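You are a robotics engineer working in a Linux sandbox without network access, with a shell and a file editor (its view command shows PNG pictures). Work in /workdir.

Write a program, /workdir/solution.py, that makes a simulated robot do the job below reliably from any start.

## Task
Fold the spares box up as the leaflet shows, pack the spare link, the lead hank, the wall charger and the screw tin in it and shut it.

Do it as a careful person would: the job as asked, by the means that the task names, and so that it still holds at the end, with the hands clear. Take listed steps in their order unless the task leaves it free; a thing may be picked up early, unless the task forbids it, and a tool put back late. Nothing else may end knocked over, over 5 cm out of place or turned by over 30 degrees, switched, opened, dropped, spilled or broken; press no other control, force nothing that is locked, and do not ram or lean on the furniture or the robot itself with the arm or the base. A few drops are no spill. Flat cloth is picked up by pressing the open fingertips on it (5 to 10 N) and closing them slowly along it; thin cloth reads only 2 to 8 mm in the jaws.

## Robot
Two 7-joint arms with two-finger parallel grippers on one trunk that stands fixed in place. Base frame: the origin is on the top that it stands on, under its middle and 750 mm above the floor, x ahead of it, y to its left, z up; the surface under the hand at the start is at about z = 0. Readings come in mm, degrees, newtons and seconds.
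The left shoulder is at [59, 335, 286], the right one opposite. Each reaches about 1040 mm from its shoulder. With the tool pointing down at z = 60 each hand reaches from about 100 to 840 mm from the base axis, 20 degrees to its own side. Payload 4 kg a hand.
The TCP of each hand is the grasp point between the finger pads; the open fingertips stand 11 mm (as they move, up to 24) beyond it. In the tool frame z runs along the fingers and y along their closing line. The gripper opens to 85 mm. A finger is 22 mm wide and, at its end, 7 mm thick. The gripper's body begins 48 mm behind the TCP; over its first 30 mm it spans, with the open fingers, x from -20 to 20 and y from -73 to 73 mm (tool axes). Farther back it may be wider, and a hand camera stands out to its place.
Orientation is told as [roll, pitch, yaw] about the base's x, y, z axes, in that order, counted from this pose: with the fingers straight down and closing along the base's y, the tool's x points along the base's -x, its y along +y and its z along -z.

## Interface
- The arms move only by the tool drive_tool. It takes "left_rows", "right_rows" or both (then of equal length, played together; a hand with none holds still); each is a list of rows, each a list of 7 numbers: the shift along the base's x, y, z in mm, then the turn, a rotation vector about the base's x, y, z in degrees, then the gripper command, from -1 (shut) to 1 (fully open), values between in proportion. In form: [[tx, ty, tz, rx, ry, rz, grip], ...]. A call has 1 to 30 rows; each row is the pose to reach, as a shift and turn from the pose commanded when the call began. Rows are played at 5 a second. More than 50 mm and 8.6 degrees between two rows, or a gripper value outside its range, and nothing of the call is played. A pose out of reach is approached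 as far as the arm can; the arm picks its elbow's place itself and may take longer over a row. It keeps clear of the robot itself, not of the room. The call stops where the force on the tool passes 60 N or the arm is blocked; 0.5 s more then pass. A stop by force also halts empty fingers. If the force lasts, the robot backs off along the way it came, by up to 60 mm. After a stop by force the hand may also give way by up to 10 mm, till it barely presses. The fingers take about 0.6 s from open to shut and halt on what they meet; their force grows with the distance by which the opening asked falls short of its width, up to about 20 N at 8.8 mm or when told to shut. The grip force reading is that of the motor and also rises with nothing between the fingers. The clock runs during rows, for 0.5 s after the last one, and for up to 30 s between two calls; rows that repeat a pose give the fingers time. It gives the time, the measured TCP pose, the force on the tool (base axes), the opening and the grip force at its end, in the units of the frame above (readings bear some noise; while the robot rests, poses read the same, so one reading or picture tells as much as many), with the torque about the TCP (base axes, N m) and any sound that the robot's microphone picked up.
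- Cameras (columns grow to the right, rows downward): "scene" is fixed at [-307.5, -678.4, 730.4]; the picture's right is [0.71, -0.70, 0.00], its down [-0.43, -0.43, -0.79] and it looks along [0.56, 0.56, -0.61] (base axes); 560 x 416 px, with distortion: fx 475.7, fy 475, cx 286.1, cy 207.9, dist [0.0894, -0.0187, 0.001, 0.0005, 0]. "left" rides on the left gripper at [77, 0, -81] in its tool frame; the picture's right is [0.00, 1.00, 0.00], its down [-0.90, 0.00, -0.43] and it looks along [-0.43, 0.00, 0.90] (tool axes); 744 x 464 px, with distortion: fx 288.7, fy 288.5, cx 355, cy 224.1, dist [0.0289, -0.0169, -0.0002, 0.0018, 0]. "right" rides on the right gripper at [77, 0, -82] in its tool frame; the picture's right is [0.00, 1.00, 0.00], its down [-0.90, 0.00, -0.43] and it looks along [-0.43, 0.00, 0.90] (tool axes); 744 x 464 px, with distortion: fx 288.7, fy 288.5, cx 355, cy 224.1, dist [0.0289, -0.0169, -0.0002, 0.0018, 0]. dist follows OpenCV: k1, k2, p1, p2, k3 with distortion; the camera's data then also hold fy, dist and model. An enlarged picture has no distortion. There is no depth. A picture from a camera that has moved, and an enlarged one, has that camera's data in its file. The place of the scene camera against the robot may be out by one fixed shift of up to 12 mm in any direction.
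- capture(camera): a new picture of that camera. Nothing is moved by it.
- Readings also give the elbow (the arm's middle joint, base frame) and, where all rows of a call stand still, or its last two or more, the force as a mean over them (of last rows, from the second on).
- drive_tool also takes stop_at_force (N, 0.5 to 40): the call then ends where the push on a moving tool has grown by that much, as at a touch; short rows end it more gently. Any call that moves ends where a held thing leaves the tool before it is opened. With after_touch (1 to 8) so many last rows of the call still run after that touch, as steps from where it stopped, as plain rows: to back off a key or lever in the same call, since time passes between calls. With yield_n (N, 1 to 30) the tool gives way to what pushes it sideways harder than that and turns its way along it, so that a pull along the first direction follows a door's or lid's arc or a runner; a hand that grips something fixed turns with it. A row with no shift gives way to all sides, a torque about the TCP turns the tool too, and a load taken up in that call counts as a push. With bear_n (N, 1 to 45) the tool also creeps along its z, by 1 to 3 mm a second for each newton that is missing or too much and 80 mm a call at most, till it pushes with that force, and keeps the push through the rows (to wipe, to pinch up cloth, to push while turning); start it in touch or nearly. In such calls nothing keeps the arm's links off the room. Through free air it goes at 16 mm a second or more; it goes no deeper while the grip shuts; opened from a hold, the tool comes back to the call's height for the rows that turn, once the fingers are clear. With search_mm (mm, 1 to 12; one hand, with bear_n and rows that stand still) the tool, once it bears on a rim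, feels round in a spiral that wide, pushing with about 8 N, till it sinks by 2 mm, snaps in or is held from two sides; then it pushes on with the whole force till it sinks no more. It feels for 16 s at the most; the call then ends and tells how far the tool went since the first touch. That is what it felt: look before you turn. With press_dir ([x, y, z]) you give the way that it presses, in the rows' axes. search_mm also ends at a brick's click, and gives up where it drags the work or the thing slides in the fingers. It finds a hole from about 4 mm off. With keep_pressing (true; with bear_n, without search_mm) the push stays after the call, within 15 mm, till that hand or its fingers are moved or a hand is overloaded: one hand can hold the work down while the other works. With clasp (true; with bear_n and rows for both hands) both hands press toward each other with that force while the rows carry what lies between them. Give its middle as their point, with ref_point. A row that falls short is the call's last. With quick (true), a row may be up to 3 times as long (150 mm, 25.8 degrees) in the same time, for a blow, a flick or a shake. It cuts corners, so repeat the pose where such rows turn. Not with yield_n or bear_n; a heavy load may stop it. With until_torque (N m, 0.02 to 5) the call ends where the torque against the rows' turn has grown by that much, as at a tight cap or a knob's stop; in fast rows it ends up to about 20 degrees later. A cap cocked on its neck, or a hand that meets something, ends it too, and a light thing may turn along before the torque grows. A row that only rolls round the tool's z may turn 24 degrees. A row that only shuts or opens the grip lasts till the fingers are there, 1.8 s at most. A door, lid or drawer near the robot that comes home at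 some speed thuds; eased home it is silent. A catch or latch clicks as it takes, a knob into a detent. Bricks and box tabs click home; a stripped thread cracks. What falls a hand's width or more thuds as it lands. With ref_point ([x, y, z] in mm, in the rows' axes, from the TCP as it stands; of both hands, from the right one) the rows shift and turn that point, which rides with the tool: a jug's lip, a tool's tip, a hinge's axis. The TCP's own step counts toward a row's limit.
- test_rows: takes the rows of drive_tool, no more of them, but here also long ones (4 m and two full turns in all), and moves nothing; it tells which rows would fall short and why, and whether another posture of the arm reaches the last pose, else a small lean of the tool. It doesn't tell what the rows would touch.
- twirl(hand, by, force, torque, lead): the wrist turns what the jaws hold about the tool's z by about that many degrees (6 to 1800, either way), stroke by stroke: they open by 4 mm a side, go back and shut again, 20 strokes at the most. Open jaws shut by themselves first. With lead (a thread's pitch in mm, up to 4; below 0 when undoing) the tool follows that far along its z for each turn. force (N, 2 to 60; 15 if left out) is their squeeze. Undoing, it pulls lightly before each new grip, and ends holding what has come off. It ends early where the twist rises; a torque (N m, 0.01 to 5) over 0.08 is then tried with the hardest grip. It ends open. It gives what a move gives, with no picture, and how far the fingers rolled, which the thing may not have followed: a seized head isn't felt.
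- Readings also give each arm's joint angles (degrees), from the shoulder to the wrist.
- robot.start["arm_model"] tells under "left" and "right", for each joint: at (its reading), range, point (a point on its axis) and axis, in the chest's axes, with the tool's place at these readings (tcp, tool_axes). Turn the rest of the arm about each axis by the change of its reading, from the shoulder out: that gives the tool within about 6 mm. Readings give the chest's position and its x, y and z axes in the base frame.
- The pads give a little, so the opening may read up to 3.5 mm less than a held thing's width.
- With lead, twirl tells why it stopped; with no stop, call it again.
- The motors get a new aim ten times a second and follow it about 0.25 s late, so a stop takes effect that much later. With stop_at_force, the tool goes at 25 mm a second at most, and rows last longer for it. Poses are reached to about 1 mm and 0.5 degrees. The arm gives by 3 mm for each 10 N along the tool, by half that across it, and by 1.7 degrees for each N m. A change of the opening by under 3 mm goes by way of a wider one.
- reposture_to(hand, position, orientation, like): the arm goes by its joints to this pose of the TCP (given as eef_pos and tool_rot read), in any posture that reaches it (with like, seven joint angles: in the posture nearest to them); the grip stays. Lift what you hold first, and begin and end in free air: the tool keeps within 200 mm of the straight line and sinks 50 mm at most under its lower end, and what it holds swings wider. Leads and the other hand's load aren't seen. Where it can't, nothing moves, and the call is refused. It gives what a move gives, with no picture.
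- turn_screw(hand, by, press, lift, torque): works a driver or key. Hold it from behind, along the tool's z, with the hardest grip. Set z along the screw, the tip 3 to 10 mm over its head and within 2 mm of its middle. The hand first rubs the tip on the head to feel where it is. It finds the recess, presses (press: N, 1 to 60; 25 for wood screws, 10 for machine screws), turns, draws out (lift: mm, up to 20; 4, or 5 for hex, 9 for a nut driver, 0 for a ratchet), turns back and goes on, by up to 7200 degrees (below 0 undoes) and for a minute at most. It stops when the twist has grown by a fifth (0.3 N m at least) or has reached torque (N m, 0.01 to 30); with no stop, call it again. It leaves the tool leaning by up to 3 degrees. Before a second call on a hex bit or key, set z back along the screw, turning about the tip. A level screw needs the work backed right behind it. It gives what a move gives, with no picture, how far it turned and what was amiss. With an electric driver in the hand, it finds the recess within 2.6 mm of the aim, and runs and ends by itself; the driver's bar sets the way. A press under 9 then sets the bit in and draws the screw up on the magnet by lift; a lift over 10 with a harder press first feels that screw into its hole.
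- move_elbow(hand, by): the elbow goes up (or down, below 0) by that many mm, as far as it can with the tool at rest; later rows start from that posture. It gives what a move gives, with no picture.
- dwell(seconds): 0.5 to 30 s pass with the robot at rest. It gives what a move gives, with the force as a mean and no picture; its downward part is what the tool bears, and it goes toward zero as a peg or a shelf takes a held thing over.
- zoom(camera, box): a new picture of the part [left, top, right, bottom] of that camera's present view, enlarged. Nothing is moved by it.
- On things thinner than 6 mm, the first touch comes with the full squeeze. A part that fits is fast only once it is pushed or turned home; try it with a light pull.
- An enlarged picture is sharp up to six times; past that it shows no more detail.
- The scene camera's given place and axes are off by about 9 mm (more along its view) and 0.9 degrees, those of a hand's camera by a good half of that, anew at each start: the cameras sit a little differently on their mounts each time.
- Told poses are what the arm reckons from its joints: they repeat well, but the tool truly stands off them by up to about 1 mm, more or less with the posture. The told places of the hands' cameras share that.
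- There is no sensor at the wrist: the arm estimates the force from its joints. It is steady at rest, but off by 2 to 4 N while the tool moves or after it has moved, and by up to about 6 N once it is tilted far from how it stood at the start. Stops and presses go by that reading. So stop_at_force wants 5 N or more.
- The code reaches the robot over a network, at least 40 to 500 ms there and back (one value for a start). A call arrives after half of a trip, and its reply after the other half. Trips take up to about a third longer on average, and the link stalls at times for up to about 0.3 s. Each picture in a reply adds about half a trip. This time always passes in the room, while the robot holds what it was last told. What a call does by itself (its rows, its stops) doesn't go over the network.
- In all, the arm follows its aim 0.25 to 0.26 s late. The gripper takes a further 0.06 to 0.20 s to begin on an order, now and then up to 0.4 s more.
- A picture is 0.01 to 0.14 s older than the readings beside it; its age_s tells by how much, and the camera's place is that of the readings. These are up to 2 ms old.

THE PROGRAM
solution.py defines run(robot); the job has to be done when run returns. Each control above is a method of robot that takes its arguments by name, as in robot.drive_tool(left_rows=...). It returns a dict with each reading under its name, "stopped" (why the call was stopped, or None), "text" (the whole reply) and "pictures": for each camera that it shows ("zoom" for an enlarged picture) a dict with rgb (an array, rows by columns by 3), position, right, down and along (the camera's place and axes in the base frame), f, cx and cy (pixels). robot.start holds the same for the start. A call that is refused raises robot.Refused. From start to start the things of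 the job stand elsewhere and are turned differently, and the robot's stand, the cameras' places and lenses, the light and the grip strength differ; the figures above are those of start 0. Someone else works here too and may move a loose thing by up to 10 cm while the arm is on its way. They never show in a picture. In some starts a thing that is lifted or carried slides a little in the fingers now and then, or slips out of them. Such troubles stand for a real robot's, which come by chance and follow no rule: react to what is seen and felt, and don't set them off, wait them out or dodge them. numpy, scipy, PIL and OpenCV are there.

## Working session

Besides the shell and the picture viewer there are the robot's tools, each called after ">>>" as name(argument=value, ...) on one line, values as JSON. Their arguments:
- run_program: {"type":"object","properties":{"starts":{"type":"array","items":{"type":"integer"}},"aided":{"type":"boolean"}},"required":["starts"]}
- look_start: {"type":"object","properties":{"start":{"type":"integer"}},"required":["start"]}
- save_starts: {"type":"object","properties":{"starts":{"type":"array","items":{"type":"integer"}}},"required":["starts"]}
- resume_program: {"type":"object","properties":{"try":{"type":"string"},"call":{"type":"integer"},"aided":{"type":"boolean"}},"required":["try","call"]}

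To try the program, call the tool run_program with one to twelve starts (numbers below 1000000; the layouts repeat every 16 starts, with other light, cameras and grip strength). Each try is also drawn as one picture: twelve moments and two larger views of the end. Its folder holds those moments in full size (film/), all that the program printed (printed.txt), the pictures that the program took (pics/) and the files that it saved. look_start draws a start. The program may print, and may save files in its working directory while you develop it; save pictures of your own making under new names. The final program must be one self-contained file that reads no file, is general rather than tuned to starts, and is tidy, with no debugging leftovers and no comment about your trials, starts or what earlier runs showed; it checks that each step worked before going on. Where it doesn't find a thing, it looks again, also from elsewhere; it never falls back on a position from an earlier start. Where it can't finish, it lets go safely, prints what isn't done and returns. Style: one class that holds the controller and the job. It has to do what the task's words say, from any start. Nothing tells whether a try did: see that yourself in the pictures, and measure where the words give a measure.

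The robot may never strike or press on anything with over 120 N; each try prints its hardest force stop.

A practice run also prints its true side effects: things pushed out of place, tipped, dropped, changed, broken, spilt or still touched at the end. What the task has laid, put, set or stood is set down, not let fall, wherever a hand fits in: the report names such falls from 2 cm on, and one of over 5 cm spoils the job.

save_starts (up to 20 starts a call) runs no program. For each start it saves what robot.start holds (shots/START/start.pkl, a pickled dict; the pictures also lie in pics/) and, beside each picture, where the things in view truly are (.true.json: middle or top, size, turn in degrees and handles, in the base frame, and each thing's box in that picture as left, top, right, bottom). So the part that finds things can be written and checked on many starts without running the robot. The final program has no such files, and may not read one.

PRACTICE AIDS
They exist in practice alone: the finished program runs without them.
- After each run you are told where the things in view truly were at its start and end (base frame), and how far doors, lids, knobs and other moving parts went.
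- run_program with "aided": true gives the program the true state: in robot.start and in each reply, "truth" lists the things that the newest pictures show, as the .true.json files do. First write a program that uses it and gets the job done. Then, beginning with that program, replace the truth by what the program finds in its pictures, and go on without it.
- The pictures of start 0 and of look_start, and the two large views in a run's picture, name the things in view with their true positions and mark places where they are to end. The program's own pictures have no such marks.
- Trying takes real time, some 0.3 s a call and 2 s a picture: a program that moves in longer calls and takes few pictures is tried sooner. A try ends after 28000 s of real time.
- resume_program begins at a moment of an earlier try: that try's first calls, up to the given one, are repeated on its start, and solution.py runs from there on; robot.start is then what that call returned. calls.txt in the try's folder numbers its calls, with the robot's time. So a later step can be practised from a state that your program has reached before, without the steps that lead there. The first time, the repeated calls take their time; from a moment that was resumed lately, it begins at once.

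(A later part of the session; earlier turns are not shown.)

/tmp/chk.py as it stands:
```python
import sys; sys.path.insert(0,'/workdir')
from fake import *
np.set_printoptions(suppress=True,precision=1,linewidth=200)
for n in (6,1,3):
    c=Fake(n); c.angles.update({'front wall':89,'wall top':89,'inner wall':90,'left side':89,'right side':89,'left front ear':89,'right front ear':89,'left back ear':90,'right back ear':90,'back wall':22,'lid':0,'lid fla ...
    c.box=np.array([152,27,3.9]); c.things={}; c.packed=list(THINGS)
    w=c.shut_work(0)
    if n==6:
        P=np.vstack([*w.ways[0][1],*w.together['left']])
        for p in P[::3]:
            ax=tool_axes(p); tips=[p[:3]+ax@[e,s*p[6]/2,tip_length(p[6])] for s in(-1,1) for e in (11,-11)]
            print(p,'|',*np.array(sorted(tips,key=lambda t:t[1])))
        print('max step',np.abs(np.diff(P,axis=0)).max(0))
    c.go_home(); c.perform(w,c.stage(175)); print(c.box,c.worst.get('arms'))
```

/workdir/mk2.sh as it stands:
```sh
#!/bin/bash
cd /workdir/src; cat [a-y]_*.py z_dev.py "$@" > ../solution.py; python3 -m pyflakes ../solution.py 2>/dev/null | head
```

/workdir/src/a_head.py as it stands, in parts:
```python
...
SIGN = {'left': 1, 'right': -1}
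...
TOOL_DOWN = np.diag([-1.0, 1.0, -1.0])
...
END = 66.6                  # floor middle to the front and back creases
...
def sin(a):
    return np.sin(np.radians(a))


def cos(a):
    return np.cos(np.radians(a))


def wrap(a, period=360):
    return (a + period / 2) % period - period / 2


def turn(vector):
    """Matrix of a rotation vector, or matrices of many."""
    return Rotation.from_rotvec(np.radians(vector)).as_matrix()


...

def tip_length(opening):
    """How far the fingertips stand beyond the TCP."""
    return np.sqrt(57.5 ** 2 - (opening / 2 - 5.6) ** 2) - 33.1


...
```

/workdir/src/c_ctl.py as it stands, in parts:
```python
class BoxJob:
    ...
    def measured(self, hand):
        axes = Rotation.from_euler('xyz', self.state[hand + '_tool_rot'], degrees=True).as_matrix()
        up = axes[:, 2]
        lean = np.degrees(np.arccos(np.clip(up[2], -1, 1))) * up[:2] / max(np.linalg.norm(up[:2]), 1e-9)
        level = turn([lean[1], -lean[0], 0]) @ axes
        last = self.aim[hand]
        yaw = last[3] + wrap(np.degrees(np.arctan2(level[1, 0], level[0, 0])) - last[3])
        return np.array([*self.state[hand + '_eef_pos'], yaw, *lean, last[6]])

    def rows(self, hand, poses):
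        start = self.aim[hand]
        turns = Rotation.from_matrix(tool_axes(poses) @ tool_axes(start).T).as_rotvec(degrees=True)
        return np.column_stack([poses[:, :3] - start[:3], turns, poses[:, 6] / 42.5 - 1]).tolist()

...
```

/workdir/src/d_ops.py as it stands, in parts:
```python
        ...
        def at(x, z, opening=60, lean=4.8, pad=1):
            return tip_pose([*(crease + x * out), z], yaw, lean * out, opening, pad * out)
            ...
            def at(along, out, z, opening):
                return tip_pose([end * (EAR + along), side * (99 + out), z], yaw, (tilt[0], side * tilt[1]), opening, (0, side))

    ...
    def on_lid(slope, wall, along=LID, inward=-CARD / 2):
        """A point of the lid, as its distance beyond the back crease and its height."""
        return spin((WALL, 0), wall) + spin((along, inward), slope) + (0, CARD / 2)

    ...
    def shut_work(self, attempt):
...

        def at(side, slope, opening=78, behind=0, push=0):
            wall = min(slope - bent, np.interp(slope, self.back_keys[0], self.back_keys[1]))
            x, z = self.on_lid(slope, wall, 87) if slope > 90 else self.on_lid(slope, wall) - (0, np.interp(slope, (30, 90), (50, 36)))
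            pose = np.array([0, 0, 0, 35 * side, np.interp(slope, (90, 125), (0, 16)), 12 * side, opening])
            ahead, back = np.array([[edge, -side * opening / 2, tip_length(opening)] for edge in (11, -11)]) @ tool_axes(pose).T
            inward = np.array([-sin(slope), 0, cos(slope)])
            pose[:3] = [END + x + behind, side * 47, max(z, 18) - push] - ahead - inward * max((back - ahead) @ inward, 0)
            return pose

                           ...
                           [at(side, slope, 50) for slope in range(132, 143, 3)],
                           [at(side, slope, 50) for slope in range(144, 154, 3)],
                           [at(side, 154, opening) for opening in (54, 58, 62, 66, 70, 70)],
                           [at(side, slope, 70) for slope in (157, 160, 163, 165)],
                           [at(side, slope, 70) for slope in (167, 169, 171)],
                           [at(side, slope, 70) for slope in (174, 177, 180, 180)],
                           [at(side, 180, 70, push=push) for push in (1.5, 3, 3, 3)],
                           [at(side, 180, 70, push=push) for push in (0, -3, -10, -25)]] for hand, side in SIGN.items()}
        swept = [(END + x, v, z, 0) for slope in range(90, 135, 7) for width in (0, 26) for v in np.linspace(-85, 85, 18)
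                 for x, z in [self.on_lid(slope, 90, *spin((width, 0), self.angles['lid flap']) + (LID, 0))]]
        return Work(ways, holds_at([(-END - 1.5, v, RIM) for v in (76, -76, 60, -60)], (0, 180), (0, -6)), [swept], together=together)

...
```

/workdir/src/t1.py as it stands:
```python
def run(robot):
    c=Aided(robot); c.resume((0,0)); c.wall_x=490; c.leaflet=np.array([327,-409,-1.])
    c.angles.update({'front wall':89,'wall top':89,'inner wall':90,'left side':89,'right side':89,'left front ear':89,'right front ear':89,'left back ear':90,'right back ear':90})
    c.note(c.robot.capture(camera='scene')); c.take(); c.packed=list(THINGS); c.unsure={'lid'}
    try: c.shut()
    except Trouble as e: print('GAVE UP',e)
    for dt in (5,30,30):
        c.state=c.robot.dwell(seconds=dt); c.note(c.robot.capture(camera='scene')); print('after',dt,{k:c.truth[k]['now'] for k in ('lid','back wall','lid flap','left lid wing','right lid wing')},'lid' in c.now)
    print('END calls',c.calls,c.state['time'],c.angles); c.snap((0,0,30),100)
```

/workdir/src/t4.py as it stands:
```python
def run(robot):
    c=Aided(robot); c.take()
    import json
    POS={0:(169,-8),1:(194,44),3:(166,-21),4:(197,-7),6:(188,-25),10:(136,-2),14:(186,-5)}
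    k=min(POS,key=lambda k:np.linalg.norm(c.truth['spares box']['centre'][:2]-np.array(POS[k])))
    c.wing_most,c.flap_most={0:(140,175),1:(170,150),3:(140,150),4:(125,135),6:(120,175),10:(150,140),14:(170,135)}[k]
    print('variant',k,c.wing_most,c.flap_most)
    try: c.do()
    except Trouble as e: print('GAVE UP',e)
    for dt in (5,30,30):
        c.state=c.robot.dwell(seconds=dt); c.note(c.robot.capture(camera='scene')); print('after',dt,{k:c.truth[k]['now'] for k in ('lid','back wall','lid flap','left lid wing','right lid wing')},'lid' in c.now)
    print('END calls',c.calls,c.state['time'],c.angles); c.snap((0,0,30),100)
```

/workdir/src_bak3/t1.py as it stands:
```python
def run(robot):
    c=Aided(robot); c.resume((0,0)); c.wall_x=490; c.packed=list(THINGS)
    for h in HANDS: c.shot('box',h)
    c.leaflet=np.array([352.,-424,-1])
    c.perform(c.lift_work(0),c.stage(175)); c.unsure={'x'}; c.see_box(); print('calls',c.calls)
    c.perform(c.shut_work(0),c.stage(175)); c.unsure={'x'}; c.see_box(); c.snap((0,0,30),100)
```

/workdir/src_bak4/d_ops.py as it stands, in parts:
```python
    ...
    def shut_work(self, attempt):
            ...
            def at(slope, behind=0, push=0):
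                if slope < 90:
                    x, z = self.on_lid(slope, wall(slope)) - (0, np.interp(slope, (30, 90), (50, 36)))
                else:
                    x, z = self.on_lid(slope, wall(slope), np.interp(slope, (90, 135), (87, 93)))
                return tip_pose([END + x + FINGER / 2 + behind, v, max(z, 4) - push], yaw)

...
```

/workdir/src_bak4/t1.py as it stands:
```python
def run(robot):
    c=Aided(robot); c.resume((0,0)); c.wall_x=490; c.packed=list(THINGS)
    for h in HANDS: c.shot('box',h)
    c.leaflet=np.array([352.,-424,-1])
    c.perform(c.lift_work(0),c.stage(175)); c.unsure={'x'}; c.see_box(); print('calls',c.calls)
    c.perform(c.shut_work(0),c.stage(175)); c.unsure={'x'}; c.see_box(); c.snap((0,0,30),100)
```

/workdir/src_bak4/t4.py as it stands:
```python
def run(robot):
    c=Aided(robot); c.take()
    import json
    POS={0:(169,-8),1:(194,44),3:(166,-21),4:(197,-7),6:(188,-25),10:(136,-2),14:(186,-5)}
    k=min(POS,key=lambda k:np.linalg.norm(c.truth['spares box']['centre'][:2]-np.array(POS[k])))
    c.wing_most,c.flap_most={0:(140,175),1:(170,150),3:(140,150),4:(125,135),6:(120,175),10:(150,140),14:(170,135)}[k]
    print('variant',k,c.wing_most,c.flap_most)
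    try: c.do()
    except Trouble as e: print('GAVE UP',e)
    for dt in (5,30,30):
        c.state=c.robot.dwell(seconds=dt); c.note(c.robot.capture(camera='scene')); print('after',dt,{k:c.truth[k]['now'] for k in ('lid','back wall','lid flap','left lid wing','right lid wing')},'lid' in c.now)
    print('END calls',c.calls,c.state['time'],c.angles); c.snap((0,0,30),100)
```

```bash
cd /workdir; python3 - <<'E'
p='src/d_ops.py'; s=open(p).read()
s=s.replace('''            pose = np.array([0, 0, 0, 35 * side, np.interp(slope, (90, 125), (0, 16)), 12 * side, opening])
''','''            share = np.interp(slope, (70, 120), (0, 1))
            pose = np.array([0, 0, 0, 35 * side * share, 16 * share, 12 * side * share, opening])
''').replace("max(z, 18) - push]","max(z, 4) - push]")
open(p,'w').write(s)
E
./mk2.sh t1.py; python3 /tmp/chk.py | tail -9 | cut -c1-150
```

```text
[-21.3  84.9  70.3  35.   16.   12.   70. ] | [-14.1  47.   59.1] [ 2.8 58.8 51.6] [-54.4 104.3  58.3] [-37.4 116.1  50.8]
[-27.6  84.9  59.7  35.   16.   12.   70. ] | [-20.4  47.   48.5] [-3.4 58.8 41. ] [-60.7 104.3  47.7] [-43.7 116.1  40.2]
[-27.6  84.9  56.7  35.   16.   12.   70. ] | [-20.4  47.   45.5] [-3.4 58.8 38. ] [-60.7 104.3  44.7] [-43.7 116.1  37.2]
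[-27.6  84.9  59.7  35.   16.   12.   70. ] | [-20.4  47.   48.5] [-3.4 58.8 41. ] [-60.7 104.3  47.7] [-43.7 116.1  40.2]
[-27.6  84.9  84.7  35.   16.   12.   70. ] | [-20.4  47.   73.5] [-3.4 58.8 66. ] [-60.7 104.3  72.7] [-43.7 116.1  65.2]
max step [16.6  9.9 15.   3.6  1.6  1.2 28. ]
    move [152.   27.    3.9] -> [175.  35.  -8.]
    cast right [243.4 -86.   24.1  -0.    0.   -0.   78. ] [-70.6  56.6  64.8   0.   -6.   -8.    0. ] None 0.2s
[175.  35.  -8.] (223, '', 'left', array([113., 101., 140.,  -8.,  -7.,  -7.,  78.]), array([195., 121., 240.,  27.,  18.,  10.,  78.]), array([ 83., Traceback (most recent call last):
  File "/tmp/chk.py", line 14, in <module>
    c.go_home(); c.perform(w,c.stage(175)); print(c.box,c.worst.get('arms'))
                 ~~~~~~~~~^^^^^^^^^^^^^^^^
  File "/workdir/solution.py", line 594, in perform
    hand, strokes, hold, press = self.set_up(work, wanted)
                                 ~~~~~~~~~~~^^^^^^^^^^^^^^
  File "/workdir/fake.py", line 79, in set_up
    t=time.time(); c=super().set_up(work,wanted); s.say('cast',c[0],c[1][0][0],c[2],c[3],'%.1fs'%(time.time()-t)); return c
                     ~~~~~~~~~~~~~~^^^^^^^^^^^^^
  File "/workdir/solution.py", line 586, in set_up
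    self.move_box(self.stage_for(cast_at, wanted))
                  ~~~~~~~~~~~~~~^^^^^^^^^^^^^^^^^
  File "/workdir/solution.py", line 573, in stage_for
    raise Trouble('there is no room to work on the box')
solution.Trouble: there is no room to work on the box
```

>>> resume_program(try="runs/067_start6", call=433, aided=true)

```text
start 6: the program ran to its end; ended at 1137 s after 59 calls; force stops 0; side effects: none; picture: runs/070_start6/film.png
truly, at the start (base frame, mm): spares box middle [188.0, -25.0, 2.0], turned -79.0 degrees; spare link middle [23.0, 146.0, 8.0], turned 6.0 degrees; spares box inside top [189.0, -24.0, 3.0], turned -79.0 degrees; lead hank middle [211.0, 175.0, 11.0], turned 20.0 degrees; wall charger middle [30.0, -238.0, 11.0], turned -109.0 degrees; screw tin middle [181.0, -270.0, 9.0], turned -112.0 degrees; box leaflet middle [327.0, -409.0, 133.0], turned -91.0 degrees; spares box lid middle [351.0, 6.0, 2.0], turned to -0.0 degrees (shut 90.0, open 0.0); spares box left lid wing middle [334.0, 111.0, 2.0], turned to 0.0 degrees (shut 90.0, open 0.0); spares box lid flap middle [426.0, 20.0, 2.0], turned to 0.0 degrees (shut 90.0, open 0.0); spares box back wall middle [272.0, -9.0, 2.0], turned to -0.0 degrees (shut 90.0, open 0.0); spares box left back ear middle [250.0, 104.0, 2.0], turned to 0.0 degrees (shut 90.0, open 0.0); spares box right back ear middle [293.0, -122.0, 2.0], turned to 0.0 degrees (shut 90.0, open 0.0); spares box right lid wing middle [373.0, -98.0, 2.0], turned to 0.0 degrees (shut 90.0, open 0.0); spares box right side middle [209.0, -138.0, 2.0], turned to 0.0 degrees (shut 90.0, open 0.0); spares box left side middle [166.0, 89.0, 2.0], turned to 0.0 degrees (shut 90.0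, open 0.0)
truly, at the end (base frame, mm): spares box middle [194.0, -1.0, 2.0], turned -54.0 degrees; spare link middle [237.0, -2.0, 11.0], turned -53.0 degrees; spares box inside top [195.0, 0.0, 3.0], turned -54.0 degrees; lead hank middle [163.0, 45.0, 14.0], turned 34.0 degrees; wall charger middle [208.0, -52.0, 14.0], turned 124.0 degrees; screw tin middle [181.0, -5.0, 12.0], turned -84.0 degrees; spares box lid flap middle [305.0, 79.0, 145.0], turned to 90.8 degrees (shut 90.0, open 0.0); spares box left lid wing middle [227.0, 145.0, 92.0], turned to 58.8 degrees (shut 90.0, open 0.0); spares box lid middle [293.0, 70.0, 84.0], turned to 15.2 degrees (shut 90.0, open 0.0); spares box left back ear middle [201.0, 97.0, 21.0], turned to 89.8 degrees (shut 90.0, open 0.0); spares box right front ear middle [186.0, -98.0, 21.0], turned to 89.5 degrees (shut 90.0, open 0.0); spares box right lid wing middle [343.0, -16.0, 91.0], turned to 57.5 degrees (shut 90.0, open 0.0); spares box right side middle [251.0, -80.0, 21.0], turned to 89.2 degrees (shut 90.0, open 0.0); spares box wall top middle [143.0, -38.0, 40.0], turned to 86.7 degrees (shut 90.0, open 0.0); spares box left side middle [137.0, 77.0, 21.0], turned to 88.8 degrees (shut 90.0, open 0.0); box leaflet middle [327.0, -409.0, 133.0], turned -91.0 degrees
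truly, parts that move: spares box lid turns from 90 (shut) to 0 (open) degrees: -0 at the start, -0 to 36.5 on the way, 15.2 at the end; spares box left lid wing turns from 90 (shut) to 0 (open) degrees: 0 at the start, 0 to 98.8 on the way, 58.8 at the end; spares box lid flap turns from 90 (shut) to 0 (open) degrees: 0 at the start, 0 to 135.2 on the way, 90.8 at the end; spares box back wall turns from 90 (shut) to 0 (open) degrees: -0 at the start, -0 to 90.7 on the way, 79.1 at the end; spares box left back ear turns from 90 (shut) to 0 (open) degrees: 0 at the start, 0 to 90.1 on the way, 89.8 at the end; spares box right back ear turns from 90 (shut) to 0 (open) degrees: 0 at the start, 0 to 89.8 on the way, 89.8 at the end; spares box right lid wing turns from 90 (shut) to 0 (open) degrees: 0 at the start, 0 to 57.5 on the way, 57.5 at the end; spares box right side turns from 90 (shut) to 0 (open) degrees: 0 at the start, 0 to 89.3 on the way, 89.2 at the end
```

```bash
cd /workdir; cut -c1-220 runs/070_start6/log.txt | grep -v "^left_\|^right_\|^chest\|swing"
```

```text
== fold the back wall call 1
  seen {'h1': 89, 'h2': 86.9, 'h3': 90, 'BW': np.float64(22.3), 'flap': 89.4, 'SL': 88.8, 'eLF': 89.4, 'eLB': 89.6, 'WL': 58.6, 'SR': 89.3, 'eRF': 89, 'eRB': 89.8, 'WR': 57.5}
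== fold the lid call 3
  move box [152.3  27.3   3.9] -> [175.  35.  -8.]
1009 l p(35,-100,151) e(-0,-0,-1) F(2,2,1) w36 g0   >> BW=22 SL=89 SR=89 WL=59 WR=58 eLB=90 eLF=89 eRB=90 flap=89 h1=89 h2=87 h3=92 box[152.4  27.3   3.9]
1010 l p(35,-99,51) e(-0,0,-1) F(-1,1,-3) w36 g0   >> eRF=90
1012 l p(35,-97,51) e(0,-0,-1) F(-0,-0,-1) w3 g21   >> 
1014 l p(38,-95,51) e(-0,-0,-0) F(-3,-0,-1) w3 g21   >>  box[175.1  35.4  -8. ]
1016 l p(35,-100,51) e(0,-0,-0) F(-2,0,-2) w36 g0   >> 
1018 l p(35,-99,140) e(-0,0,0) F(-1,3,-0) w0 g21   >> 
  cast left start [241.6  86.   28.5   0.    0.    0.   78. ] hold [-70.6  53.4  64.1   0.   -6.  -16.    0. ] press None box [175.3  35.3  -8. ] cpu 0.3
1033 r p(-70,53,64) e(0,-0,7) F(0,-6,19) w0 g21   >> 
1034 r p(-70,53,64) e(0,-0,12) F(2,-9,31) w0 g21   >> 
1039 l p(241,85,28) e(-0,-1,-0) F(0,1,0) w78 g0   >> 
1045 l p(2,88,116) e(-0,0,1) F(1,0,-0) w78 g1   >> BW=91 lid=36 box[174.9  37.4  -8. ]
1047 l p(11,76,124) e(-0,-1,1) F(-3,-2,2) w59 g23   >> WL=82 lid=34 box[164.1  33.2 -14.9]
1050 r p(-69,50,140) e(-1,-1,-0) F(-3,-3,0) w78 g0   >> WL=99 box[157.3  41.2 -22.5]
time: 1052.7
stopped (left hand): the held thing left the tool; the commanded pose is now the measured one
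While trying to fold the lid: stopped (left hand): the held thing left the tool; the commanded pose is now the measured one.
time: 1052.7
stopped (left hand): the held thing left the tool; the commanded pose is now the measured one
1054 r p(-1,-34,126) e(-0,1,-0) F(-2,-3,-2) w85 g0   >> WL=59 flap=135 box[205.9  20.1  29.7]
1055 r p(-1,-33,157) e(0,1,-0) F(-1,-1,0) w85 g0   >> flap=91 lid=32 box[204.4  18.7  30.2]
1057 l p(17,73,124) e(-0,-1,-0) F(-1,0,-0) w85 g1   >> BW=83 lid=25 box[194.1  -1.1  35.8]
1058 l p(16,73,154) e(-1,-0,-0) F(-2,0,-1) w85 g0   >> BW=80
1069 r p(68,-221,330) e(-0,-0,0) F(-1,-1,2) w0 g21   >> BW=47 lid=15
  seen {'h1': 89.2, 'h2': 86.7, 'h3': 92.2, 'BW': np.float64(47.1), 'lid': 15.2, 'flap': 90.8, 'SL': 88.8, 'eLF': 89.4, 'eLB': 89.8, 'WL': 58.8, 'SR': 89.2, 'eRF': 89.5, 'eRB': 89.8, 'WR': 57.5}
GAVE UP could not fold the lid
after 5 {'lid': 15.2, 'back wall': np.float64(47.1), 'lid flap': 90.8, 'left lid wing': 58.8, 'right lid wing': 57.5} True
after 30 {'lid': 15.2, 'back wall': np.float64(47.1), 'lid flap': 90.8, 'left lid wing': 58.8, 'right lid wing': 57.5} True
after 30 {'lid': 15.2, 'back wall': np.float64(47.1), 'lid flap': 90.8, 'left lid wing': 58.8, 'right lid wing': 57.5} True
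END calls 57 1136.5 {'front wall': 89.2, 'wall top': 86.7, 'inner wall': 92.2, 'back wall': np.float64(47.1), 'lid': 15.2, 'lid flap': 90.8, 'left side': 88.8, 'left front ear': 89.4, 'left back ear': 89.8, 'left lid win
```

```bash
cd /workdir; python3 - <<'E'
p='src/d_ops.py'; s=open(p).read()
i=s.index('        def at(side, slope, opening=78'); j=s.index("        swept = [(END + x, v, z, 0)")
s=s[:i]+'''        def at(side, slope, squeeze=0, behind=0, push=0):
            wall = min(slope - bent, np.interp(slope, self.back_keys[0], self.back_keys[1]))
            x, z = self.on_lid(slope, wall, 87) if slope > 90 else self.on_lid(slope, wall) - (0, np.interp(slope, (30, 90), (50, 36)))
            along, inward = np.array([[cos(slope), 0, sin(slope)], [-sin(slope), 0, cos(slope)]])
            reach = np.interp(slope, (70, 120, 150, 166), (0, 1, 1, 0))
            jaw = reach * (16 * along + (13.5 + 3 * squeeze) * inward) + [0, side * (60 - 19 * squeeze), 0]   # from pad to pad
            opening = 63.5 - 16.5 * squeeze
            tilt = np.interp(slope, (70, 120, 130, 148), (0, 22, 22, 13))
            across = side * jaw / np.linalg.norm(jaw)
            wide = np.cross(across, [-sin(tilt), 0, -cos(tilt)])
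            axes = np.column_stack([wide, across, np.cross(wide, across)])
            axes /= np.linalg.norm(axes, axis=0)
            ahead, back = np.array([[edge, -side * opening / 2, tip_length(opening)] for edge in (11, -11)]) @ axes.T
            tcp = [END + x + behind, side * 47, max(z, 4) - push] - ahead - inward * max((back - ahead) @ inward, 0)
            return np.array([*tcp, *yaw_and_lean(axes), opening])

        ways = [(0, [[at(side, start, behind=16), *[at(side, slope) for slope in np.linspace(start, 130, 22)]]]) for side in (1, -1)]
        together = {hand: [[at(side, 130, behind=6, push=-6), at(side, 130)],
                           [at(side, 130, squeeze) for squeeze in (0.2, 0.4, 0.6, 0.8, 1, 1, 1)],
                           [at(side, slope, 1) for slope in range(132, 141, 2)],
                           [at(side, slope, 1) for slope in range(142, 151, 2)],
                           [at(side, 150, squeeze) for squeeze in (0.8, 0.6, 0.4, 0.2, 0, 0)],
                           [at(side, slope) for slope in (153, 156, 159, 162, 165)],
                           [at(side, slope) for slope in (167, 169, 171)],
                           [at(side, slope) for slope in (174, 177, 180, 180)],
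                           [at(side, 180, push=push) for push in (1.5, 3, 3, 3)],
                           [at(side, 180, push=push) for push in (0, -3, -10, -25)]] for hand, side in SIGN.items()}
'''+s[j:]
open(p,'w').write(s)
p='src/a_head.py'; s=open(p).read()
s=s.replace('''def tip_length(opening):''','''def yaw_and_lean(axes):
    up = -axes[:, 2]
    lean = np.degrees(np.arccos(np.clip(up[2], -1, 1))) * up[:2] / max(np.linalg.norm(up[:2]), 1e-9)
    level = turn([lean[1], -lean[0], 0]) @ axes @ TOOL_DOWN
    return np.array([np.degrees(np.arctan2(level[1, 0], level[0, 0])), *lean])


def tip_length(opening):''')
open(p,'w').write(s)
p='src/c_ctl.py'; s=open(p).read()
i=s.index("        axes = Rotation.from_euler('xyz', self.state"); j=s.index('    def rows(self, hand, poses):')
s=s[:i]+'''        yaw, *lean = yaw_and_lean(Rotation.from_euler('xyz', self.state[hand + '_tool_rot'], degrees=True).as_matrix() @ TOOL_DOWN)
        last = self.aim[hand]
        return np.array([*self.state[hand + '_eef_pos'], last[3] + wrap(yaw - last[3]), *lean, last[6]])

'''+s[j:]
open(p,'w').write(s)
E
./mk2.sh t1.py; python3 /tmp/chk.py | cut -c1-170
```

```text
[243.4  78.8  28.5   0.   -0.   -0.   63.5] | [232.4  47.   10.4] [254.4  47.   10.4] [232.4 110.5  10.4] [254.4 110.5  10.4]
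[214.5  78.8  54.9   0.   -0.   -0.   63.5] | [203.5  47.   36.8] [225.5  47.   36.8] [203.5 110.5  36.8] [225.5 110.5  36.8]
[187.   78.8  91.8   0.   -0.   -0.   63.5] | [176.   47.   73.7] [198.   47.   73.7] [176.  110.5  73.7] [198.  110.5  73.7]
[151.7  78.8 120.3   0.   -0.   -0.   63.5] | [140.7  47.  102.2] [162.7  47.  102.2] [140.7 110.5 102.2] [162.7 110.5 102.2]
[111.3  78.1 139.3   1.7   3.9  -2.9  63.5] | [100.   47.  120.3] [121.9  47.7 118.9] [ 98.1 110.4 123.7] [120.1 111.1 122.2]
[ 72.6  78.1 145.8   7.3  11.3  -5.5  63.5] | [ 62.   47.  126.4] [ 83.5  50.  122.4] [ 54.7 109.6 133.9] [ 76.1 112.6 129.9]
[ 47.6  79.4 140.3  14.5  18.2  -3.4  63.5] | [ 39.1  47.  122. ] [ 59.4  52.7 115.7] [ 24.5 108.2 130.6] [ 44.8 113.9 124.2]
[ 24.2  81.3 127.4  19.5  21.2   2.2  63.5] | [ 18.1  47.  111.7] [ 37.4  54.2 104. ] [ -2.1 107.  117.2] [ 17.2 114.2 109.4]
[ 17.6  81.7 121.9  19.6  20.7   3.8  63.5] | [ 11.8  47.  107.1] [31.1 54.1 99.3] [ -8.8 107.  110.7] [ 10.5 114.1 102.9]
[ 16.8  77.9 123.6  24.8  19.3   6.   53.6] | [ 11.8  47.  107.1] [30.5 55.8 99.6] [-10.3  95.8 109.5] [  8.4 104.6 102. ]
[ 15.9  75.5 124.6  29.6  17.8   7.7  47. ] | [ 11.8  47.  107.1] [29.8 57.4 99.8] [-11.1  88.  108.8] [  6.9  98.4 101.5]
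[ 10.6  75.8 120.4  29.3  15.4   8.6  47. ] | [  7.2  47.  103.1] [25.5 57.3 96.5] [-15.7  88.  103.2] [ 2.5 98.3 96.5]
[  4.8  76.2 113.3  28.8  11.8   9.8  47. ] | [ 2.5 47.  96.5] [21.2 57.1 90.8] [-20.4  88.   94.2] [-1.7 98.1 88.5]
[  0.1  76.6 105.4  28.1   8.3  11.   47. ] | [-1.2 47.  89.2] [17.8 56.9 84.5] [-23.7  88.   84.5] [-4.6 97.9 79.8]
[-1.5 78.  99.2 25.3  7.9 11.1 50.3] | [-3.3 47.  84. ] [16.3 55.9 79.5] [-25.1  91.9  78.2] [ -5.6 100.9  73.7]
[-0.3 81.4 98.  20.  10.2  8.  60.2] | [-3.3 47.  84. ] [17.  54.2 79.3] [-24.2 103.3  79.8] [ -3.9 110.5  75.1]
[ 0.9 82.4 93.2 15.  11.2  6.7 63.5] | [-4.6 47.  79.9] [16.2 52.4 75.1] [-21.4 108.1  76. ] [ -0.7 113.5  71.2]
[ 3.1 80.3 81.4  4.4 12.8  2.9 63.5] | [-9.1 47.  67.2] [12.3 48.6 62.3] [-14.2 110.3  65.2] [  7.2 111.8  60.2]
[ 1.8 78.8 73.1  0.  13.  -0.  63.5] | [-13.   47.   57.9] [ 8.5 47.  53. ] [-13.  110.5  57.9] [  8.5 110.5  53. ]
[-4.6 78.8 64.5  0.  13.  -0.  63.5] | [-19.4  47.   49.4] [ 2.  47.  44.4] [-19.4 110.5  49.4] [  2.  110.5  44.4]
[-5.6 78.8 59.6  0.  13.  -0.  63.5] | [-20.4  47.   44.4] [ 1.  47.  39.5] [-20.4 110.5  44.4] [  1.  110.5  39.5]
[-5.6 78.8 58.1  0.  13.  -0.  63.5] | [-20.4  47.   42.9] [ 1. 47. 38.] [-20.4 110.5  42.9] [  1.  110.5  38. ]
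[-5.6 78.8 71.1  0.  13.  -0.  63.5] | [-20.4  47.   55.9] [ 1. 47. 51.] [-20.4 110.5  55.9] [  1.  110.5  51. ]
max step [16.   1.3 15.   3.6  2.5  2.2  3.3]
    move [152.   27.    3.9] -> [175.  15.   0.]
    cast right [243.4 -78.8  28.5   0.    0.    0.   63.5] [-70.6  60.   65.    0.   -6.    0.    0. ] None 0.2s
[175.  15.   0.] (158, '', 'right', array([169., -64.,  86.,   0.,  13.,   0.,  64.]), array([ 33.,  29., -30., 127.,   5.,  34., 115.]))Traceback (most recent call last):
  File "/tmp/chk.py", line 14, in <module>
    c.go_home(); c.perform(w,c.stage(175)); print(c.box,c.worst.get('arms'))
                 ~~~~~~~~~^^^^^^^^^^^^^^^^
  File "/workdir/solution.py", line 597, in perform
    hand, strokes, hold, press = self.set_up(work, wanted)
                                 ~~~~~~~~~~~^^^^^^^^^^^^^^
  File "/workdir/fake.py", line 79, in set_up
    t=time.time(); c=super().set_up(work,wanted); s.say('cast',c[0],c[1][0][0],c[2],c[3],'%.1fs'%(time.time()-t)); return c
                     ~~~~~~~~~~~~~~^^^^^^^^^^^^^
  File "/workdir/solution.py", line 589, in set_up
    self.move_box(self.stage_for(cast_at, wanted))
                  ~~~~~~~~~~~~~~^^^^^^^^^^^^^^^^^
  File "/workdir/solution.py", line 576, in stage_for
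    raise Trouble('there is no room to work on the box')
solution.Trouble: there is no room to work on the box
```

>>> resume_program(try="runs/067_start6", call=433, aided=true)

```text
start 6: the program ran to its end; ended at 1159 s after 89 calls; force stops 0; side effects: none; picture: runs/071_start6/film.png
truly, at the start (base frame, mm): spares box middle [188.0, -25.0, 2.0], turned -79.0 degrees; spare link middle [23.0, 146.0, 8.0], turned 6.0 degrees; spares box inside top [189.0, -24.0, 3.0], turned -79.0 degrees; lead hank middle [211.0, 175.0, 11.0], turned 20.0 degrees; wall charger middle [30.0, -238.0, 11.0], turned -109.0 degrees; screw tin middle [181.0, -270.0, 9.0], turned -112.0 degrees; box leaflet middle [327.0, -409.0, 133.0], turned -91.0 degrees; spares box lid middle [351.0, 6.0, 2.0], turned to -0.0 degrees (shut 90.0, open 0.0); spares box left lid wing middle [334.0, 111.0, 2.0], turned to 0.0 degrees (shut 90.0, open 0.0); spares box lid flap middle [426.0, 20.0, 2.0], turned to 0.0 degrees (shut 90.0, open 0.0); spares box back wall middle [272.0, -9.0, 2.0], turned to -0.0 degrees (shut 90.0, open 0.0); spares box left back ear middle [250.0, 104.0, 2.0], turned to 0.0 degrees (shut 90.0, open 0.0); spares box right back ear middle [293.0, -122.0, 2.0], turned to 0.0 degrees (shut 90.0, open 0.0); spares box right lid wing middle [373.0, -98.0, 2.0], turned to 0.0 degrees (shut 90.0, open 0.0); spares box right side middle [209.0, -138.0, 2.0], turned to 0.0 degrees (shut 90.0, open 0.0); spares box left side middle [166.0, 89.0, 2.0], turned to 0.0 degrees (shut 90.0, open 0.0)
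truly, at the end (base frame, mm): spares box middle [183.0, -134.0, 2.0], turned 0.0 degrees; spare link middle [209.0, -94.0, 11.0], turned -4.0 degrees; spares box inside top [183.0, -132.0, 3.0], turned 0.0 degrees; lead hank middle [127.0, -120.0, 14.0], turned 84.0 degrees; wall charger middle [227.0, -143.0, 14.0], turned 176.0 degrees; screw tin middle [173.0, -138.0, 12.0], turned -36.0 degrees; spares box lid flap middle [182.0, 18.0, 139.0], turned to 84.3 degrees (shut 90.0, open 0.0); spares box wall top middle [183.0, -197.0, 40.0], turned to 86.5 degrees (shut 90.0, open 0.0); spares box right lid wing middle [282.0, -12.0, 87.0], turned to 57.5 degrees (shut 90.0, open 0.0); spares box inner wall middle [183.0, -193.0, 21.0], turned to 92.4 degrees (shut 90.0, open 0.0); spares box front wall middle [183.0, -200.0, 21.0], turned to 89.2 degrees (shut 90.0, open 0.0); spares box right front ear middle [257.0, -197.0, 21.0], turned to 89.5 degrees (shut 90.0, open 0.0); spares box lid middle [182.0, -4.0, 78.0], turned to 14.6 degrees (shut 90.0, open 0.0); spares box right side middle [280.0, -133.0, 21.0], turned to 89.2 degrees (shut 90.0, open 0.0); spares box left lid wing middle [83.0, -14.0, 87.0], turned to 58.6 degrees (shut 90.0, open 0.0); spares box right back ear middle [258.0, -70.0, 21.0], turned to 89.8 degrees (shut 90.0, open 0.0)
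truly, parts that move: spares box lid turns from 90 (shut) to 0 (open) degrees: -0 at the start, -0 to 36.8 on the way, 14.6 at the end; spares box left lid wing turns from 90 (shut) to 0 (open) degrees: 0 at the start, 0 to 58.6 on the way, 58.6 at the end; spares box lid flap turns from 90 (shut) to 0 (open) degrees: 0 at the start, 0 to 137 on the way, 84.3 at the end; spares box back wall turns from 90 (shut) to 0 (open) degrees: -0 at the start, -0 to 90.7 on the way, 41.7 at the end; spares box left back ear turns from 90 (shut) to 0 (open) degrees: 0 at the start, 0 to 90.1 on the way, 89.2 at the end; spares box right back ear turns from 90 (shut) to 0 (open) degrees: 0 at the start, 0 to 89.8 on the way, 89.8 at the end; spares box right lid wing turns from 90 (shut) to 0 (open) degrees: 0 at the start, 0 to 57.5 on the way, 57.5 at the end; spares box right side turns from 90 (shut) to 0 (open) degrees: 0 at the start, 0 to 89.3 on the way, 89.2 at the end
```

```bash
cd /workdir; cut -c1-220 runs/071_start6/log.txt | grep -v "^left_\|^right_\|^chest\|swing" | tail -n +11
```

```text
  cast left start [241.6  78.8  32.9   0.   -0.   -0.   63.5] hold [-70.6  69.4  64.1   0.   -6.  -16.    0. ] press None box [175.   16.3   0. ] cpu 0.3
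1032 r p(-70,68,64) e(0,-1,7) F(-0,-6,19) w0 g21   >> 
1033 r p(-70,68,64) e(0,-1,12) F(-1,-8,30) w0 g21   >> 
1038 l p(242,79,32) e(0,-0,-0) F(0,2,0) w64 g0   >> 
1044 l p(18,82,123) e(0,-0,1) F(0,2,0) w64 g0   >> BW=91 lid=37 box[174.2  17.4  -0.2]
1047 r p(-70,68,140) e(-0,-0,-0) F(-1,-2,-1) w63 g0   >> lid=32 box[167.8  17.2   2.4]
1059 r p(18,-82,122) e(0,-0,0) F(0,-3,3) w63 g0   >> BW=118 flap=137 lid=23 box[163.2 -44.1  45.4]
1061 l p(17,76,125) F(-2,1,-1) r p(17,-75,125) F(0,-4,0)  [] >> BW=62 flap=113 lid=19 [163.  -48.5  47.2]
1064 l p(5,76,114) F(0,2,0) r p(5,-76,113) F(0,-2,1)  [] >> BW=65 flap=92 [161.5 -48.2  48.4]
1066 l p(-2,77,100) F(-0,1,0) r p(-2,-78,100) F(1,-1,3)  [] >> BW=67 [161.2 -48.3  48.6]
1068 l p(0,83,97) F(-1,0,-1) r p(0,-83,97) F(0,-1,1)  [] >> BW=64 lid=18 [158.9 -59.9  54.2]
1071 l p(2,82,77) F(-2,6,-2) r p(5,-81,78) F(-2,-7,3)  [] >> BW=47 flap=105 lid=15 [ 184.6 -118.2   87. ]
1073 l p(-2,83,70) F(-0,6,-0) r p(1,-80,71) F(3,-7,3)  [] >> BW=42 flap=108 [ 185.2 -128.3   89.3]
1075 l p(-7,83,62) F(-2,8,2) r p(-5,-80,62) F(1,-6,4)  [] >> BW=32 flap=112 lid=24 [ 184.3 -135.3   90.3]
1077 l p(-7,83,59) F(-3,9,4) r p(-5,-80,59) F(2,-4,3)  [] >> BW=28 lid=28 [ 183.6 -136.6   90.3]
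1079 l p(-5,78,86) F(-2,2,-0) r p(-6,-79,86) F(0,-1,-0)  [] >> BW=42 flap=84 lid=15 [ 182.8 -133.9   90. ]
1082 l p(-6,79,140) e(-0,0,0) F(-1,2,-0) w0 g21   >>  box[ 182.8 -133.9   90. ]
1087 r p(-5,-79,140) e(1,0,0) F(1,-0,0) w0 g19   >> 
  seen {'h1': 89.2, 'h2': 86.5, 'h3': 92.4, 'BW': np.float64(42.3), 'lid': 14.6, 'flap': 84.3, 'SL': 88.7, 'eLF': 89.5, 'eLB': 89.2, 'WL': 58.6, 'SR': 89.2, 'eRF': 89.5, 'eRB': 89.8, 'WR': 57.5}
GAVE UP could not fold the lid
after 5 {'lid': 14.6, 'back wall': np.float64(42.3), 'lid flap': 84.3, 'left lid wing': 58.6, 'right lid wing': 57.5} True
after 30 {'lid': 14.6, 'back wall': np.float64(42.3), 'lid flap': 84.3, 'left lid wing': 58.6, 'right lid wing': 57.5} True
after 30 {'lid': 14.6, 'back wall': np.float64(42.3), 'lid flap': 84.3, 'left lid wing': 58.6, 'right lid wing': 57.5} True
END calls 87 1158.2 {'front wall': 89.2, 'wall top': 86.5, 'inner wall': 92.4, 'back wall': np.float64(42.3), 'lid': 14.6, 'lid flap': 84.3, 'left side': 88.7, 'left front ear': 89.5, 'left back ear': 89.2, 'left lid win
```

```bash
cd /workdir; ls; wc -l src/*; cat mk2.sh; cat t1.py; cat t4.py
```

```text
__pycache__
dev
fake.py
lg.sh
mk.sh
mk2.sh
mon.py
off.py
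pics
runs
shots
sm.sh
solution.py
src
src_bak1
src_bak2
src_bak3
src_bak4
start0
  273 src/a_head.py
   48 src/b_model.py
  370 src/c_ctl.py
  207 src/d_ops.py
  114 src/e_things.py
  104 src/g_job.py
    9 src/t1.py
   11 src/t2.py
    7 src/t3.py
   12 src/t4.py
   26 src/t5.py
    8 src/t6.py
   14 src/t7.py
   16 src/t8.py
   10 src/t9.py
  139 src/z_dev.py
 1368 total
#!/bin/bash
cd /workdir/src; cat [a-y]_*.py z_dev.py "$@" > ../solution.py; python3 -m pyflakes ../solution.py 2>/dev/null | headcat: t1.py: No such file or directory
cat: t4.py: No such file or directory
```

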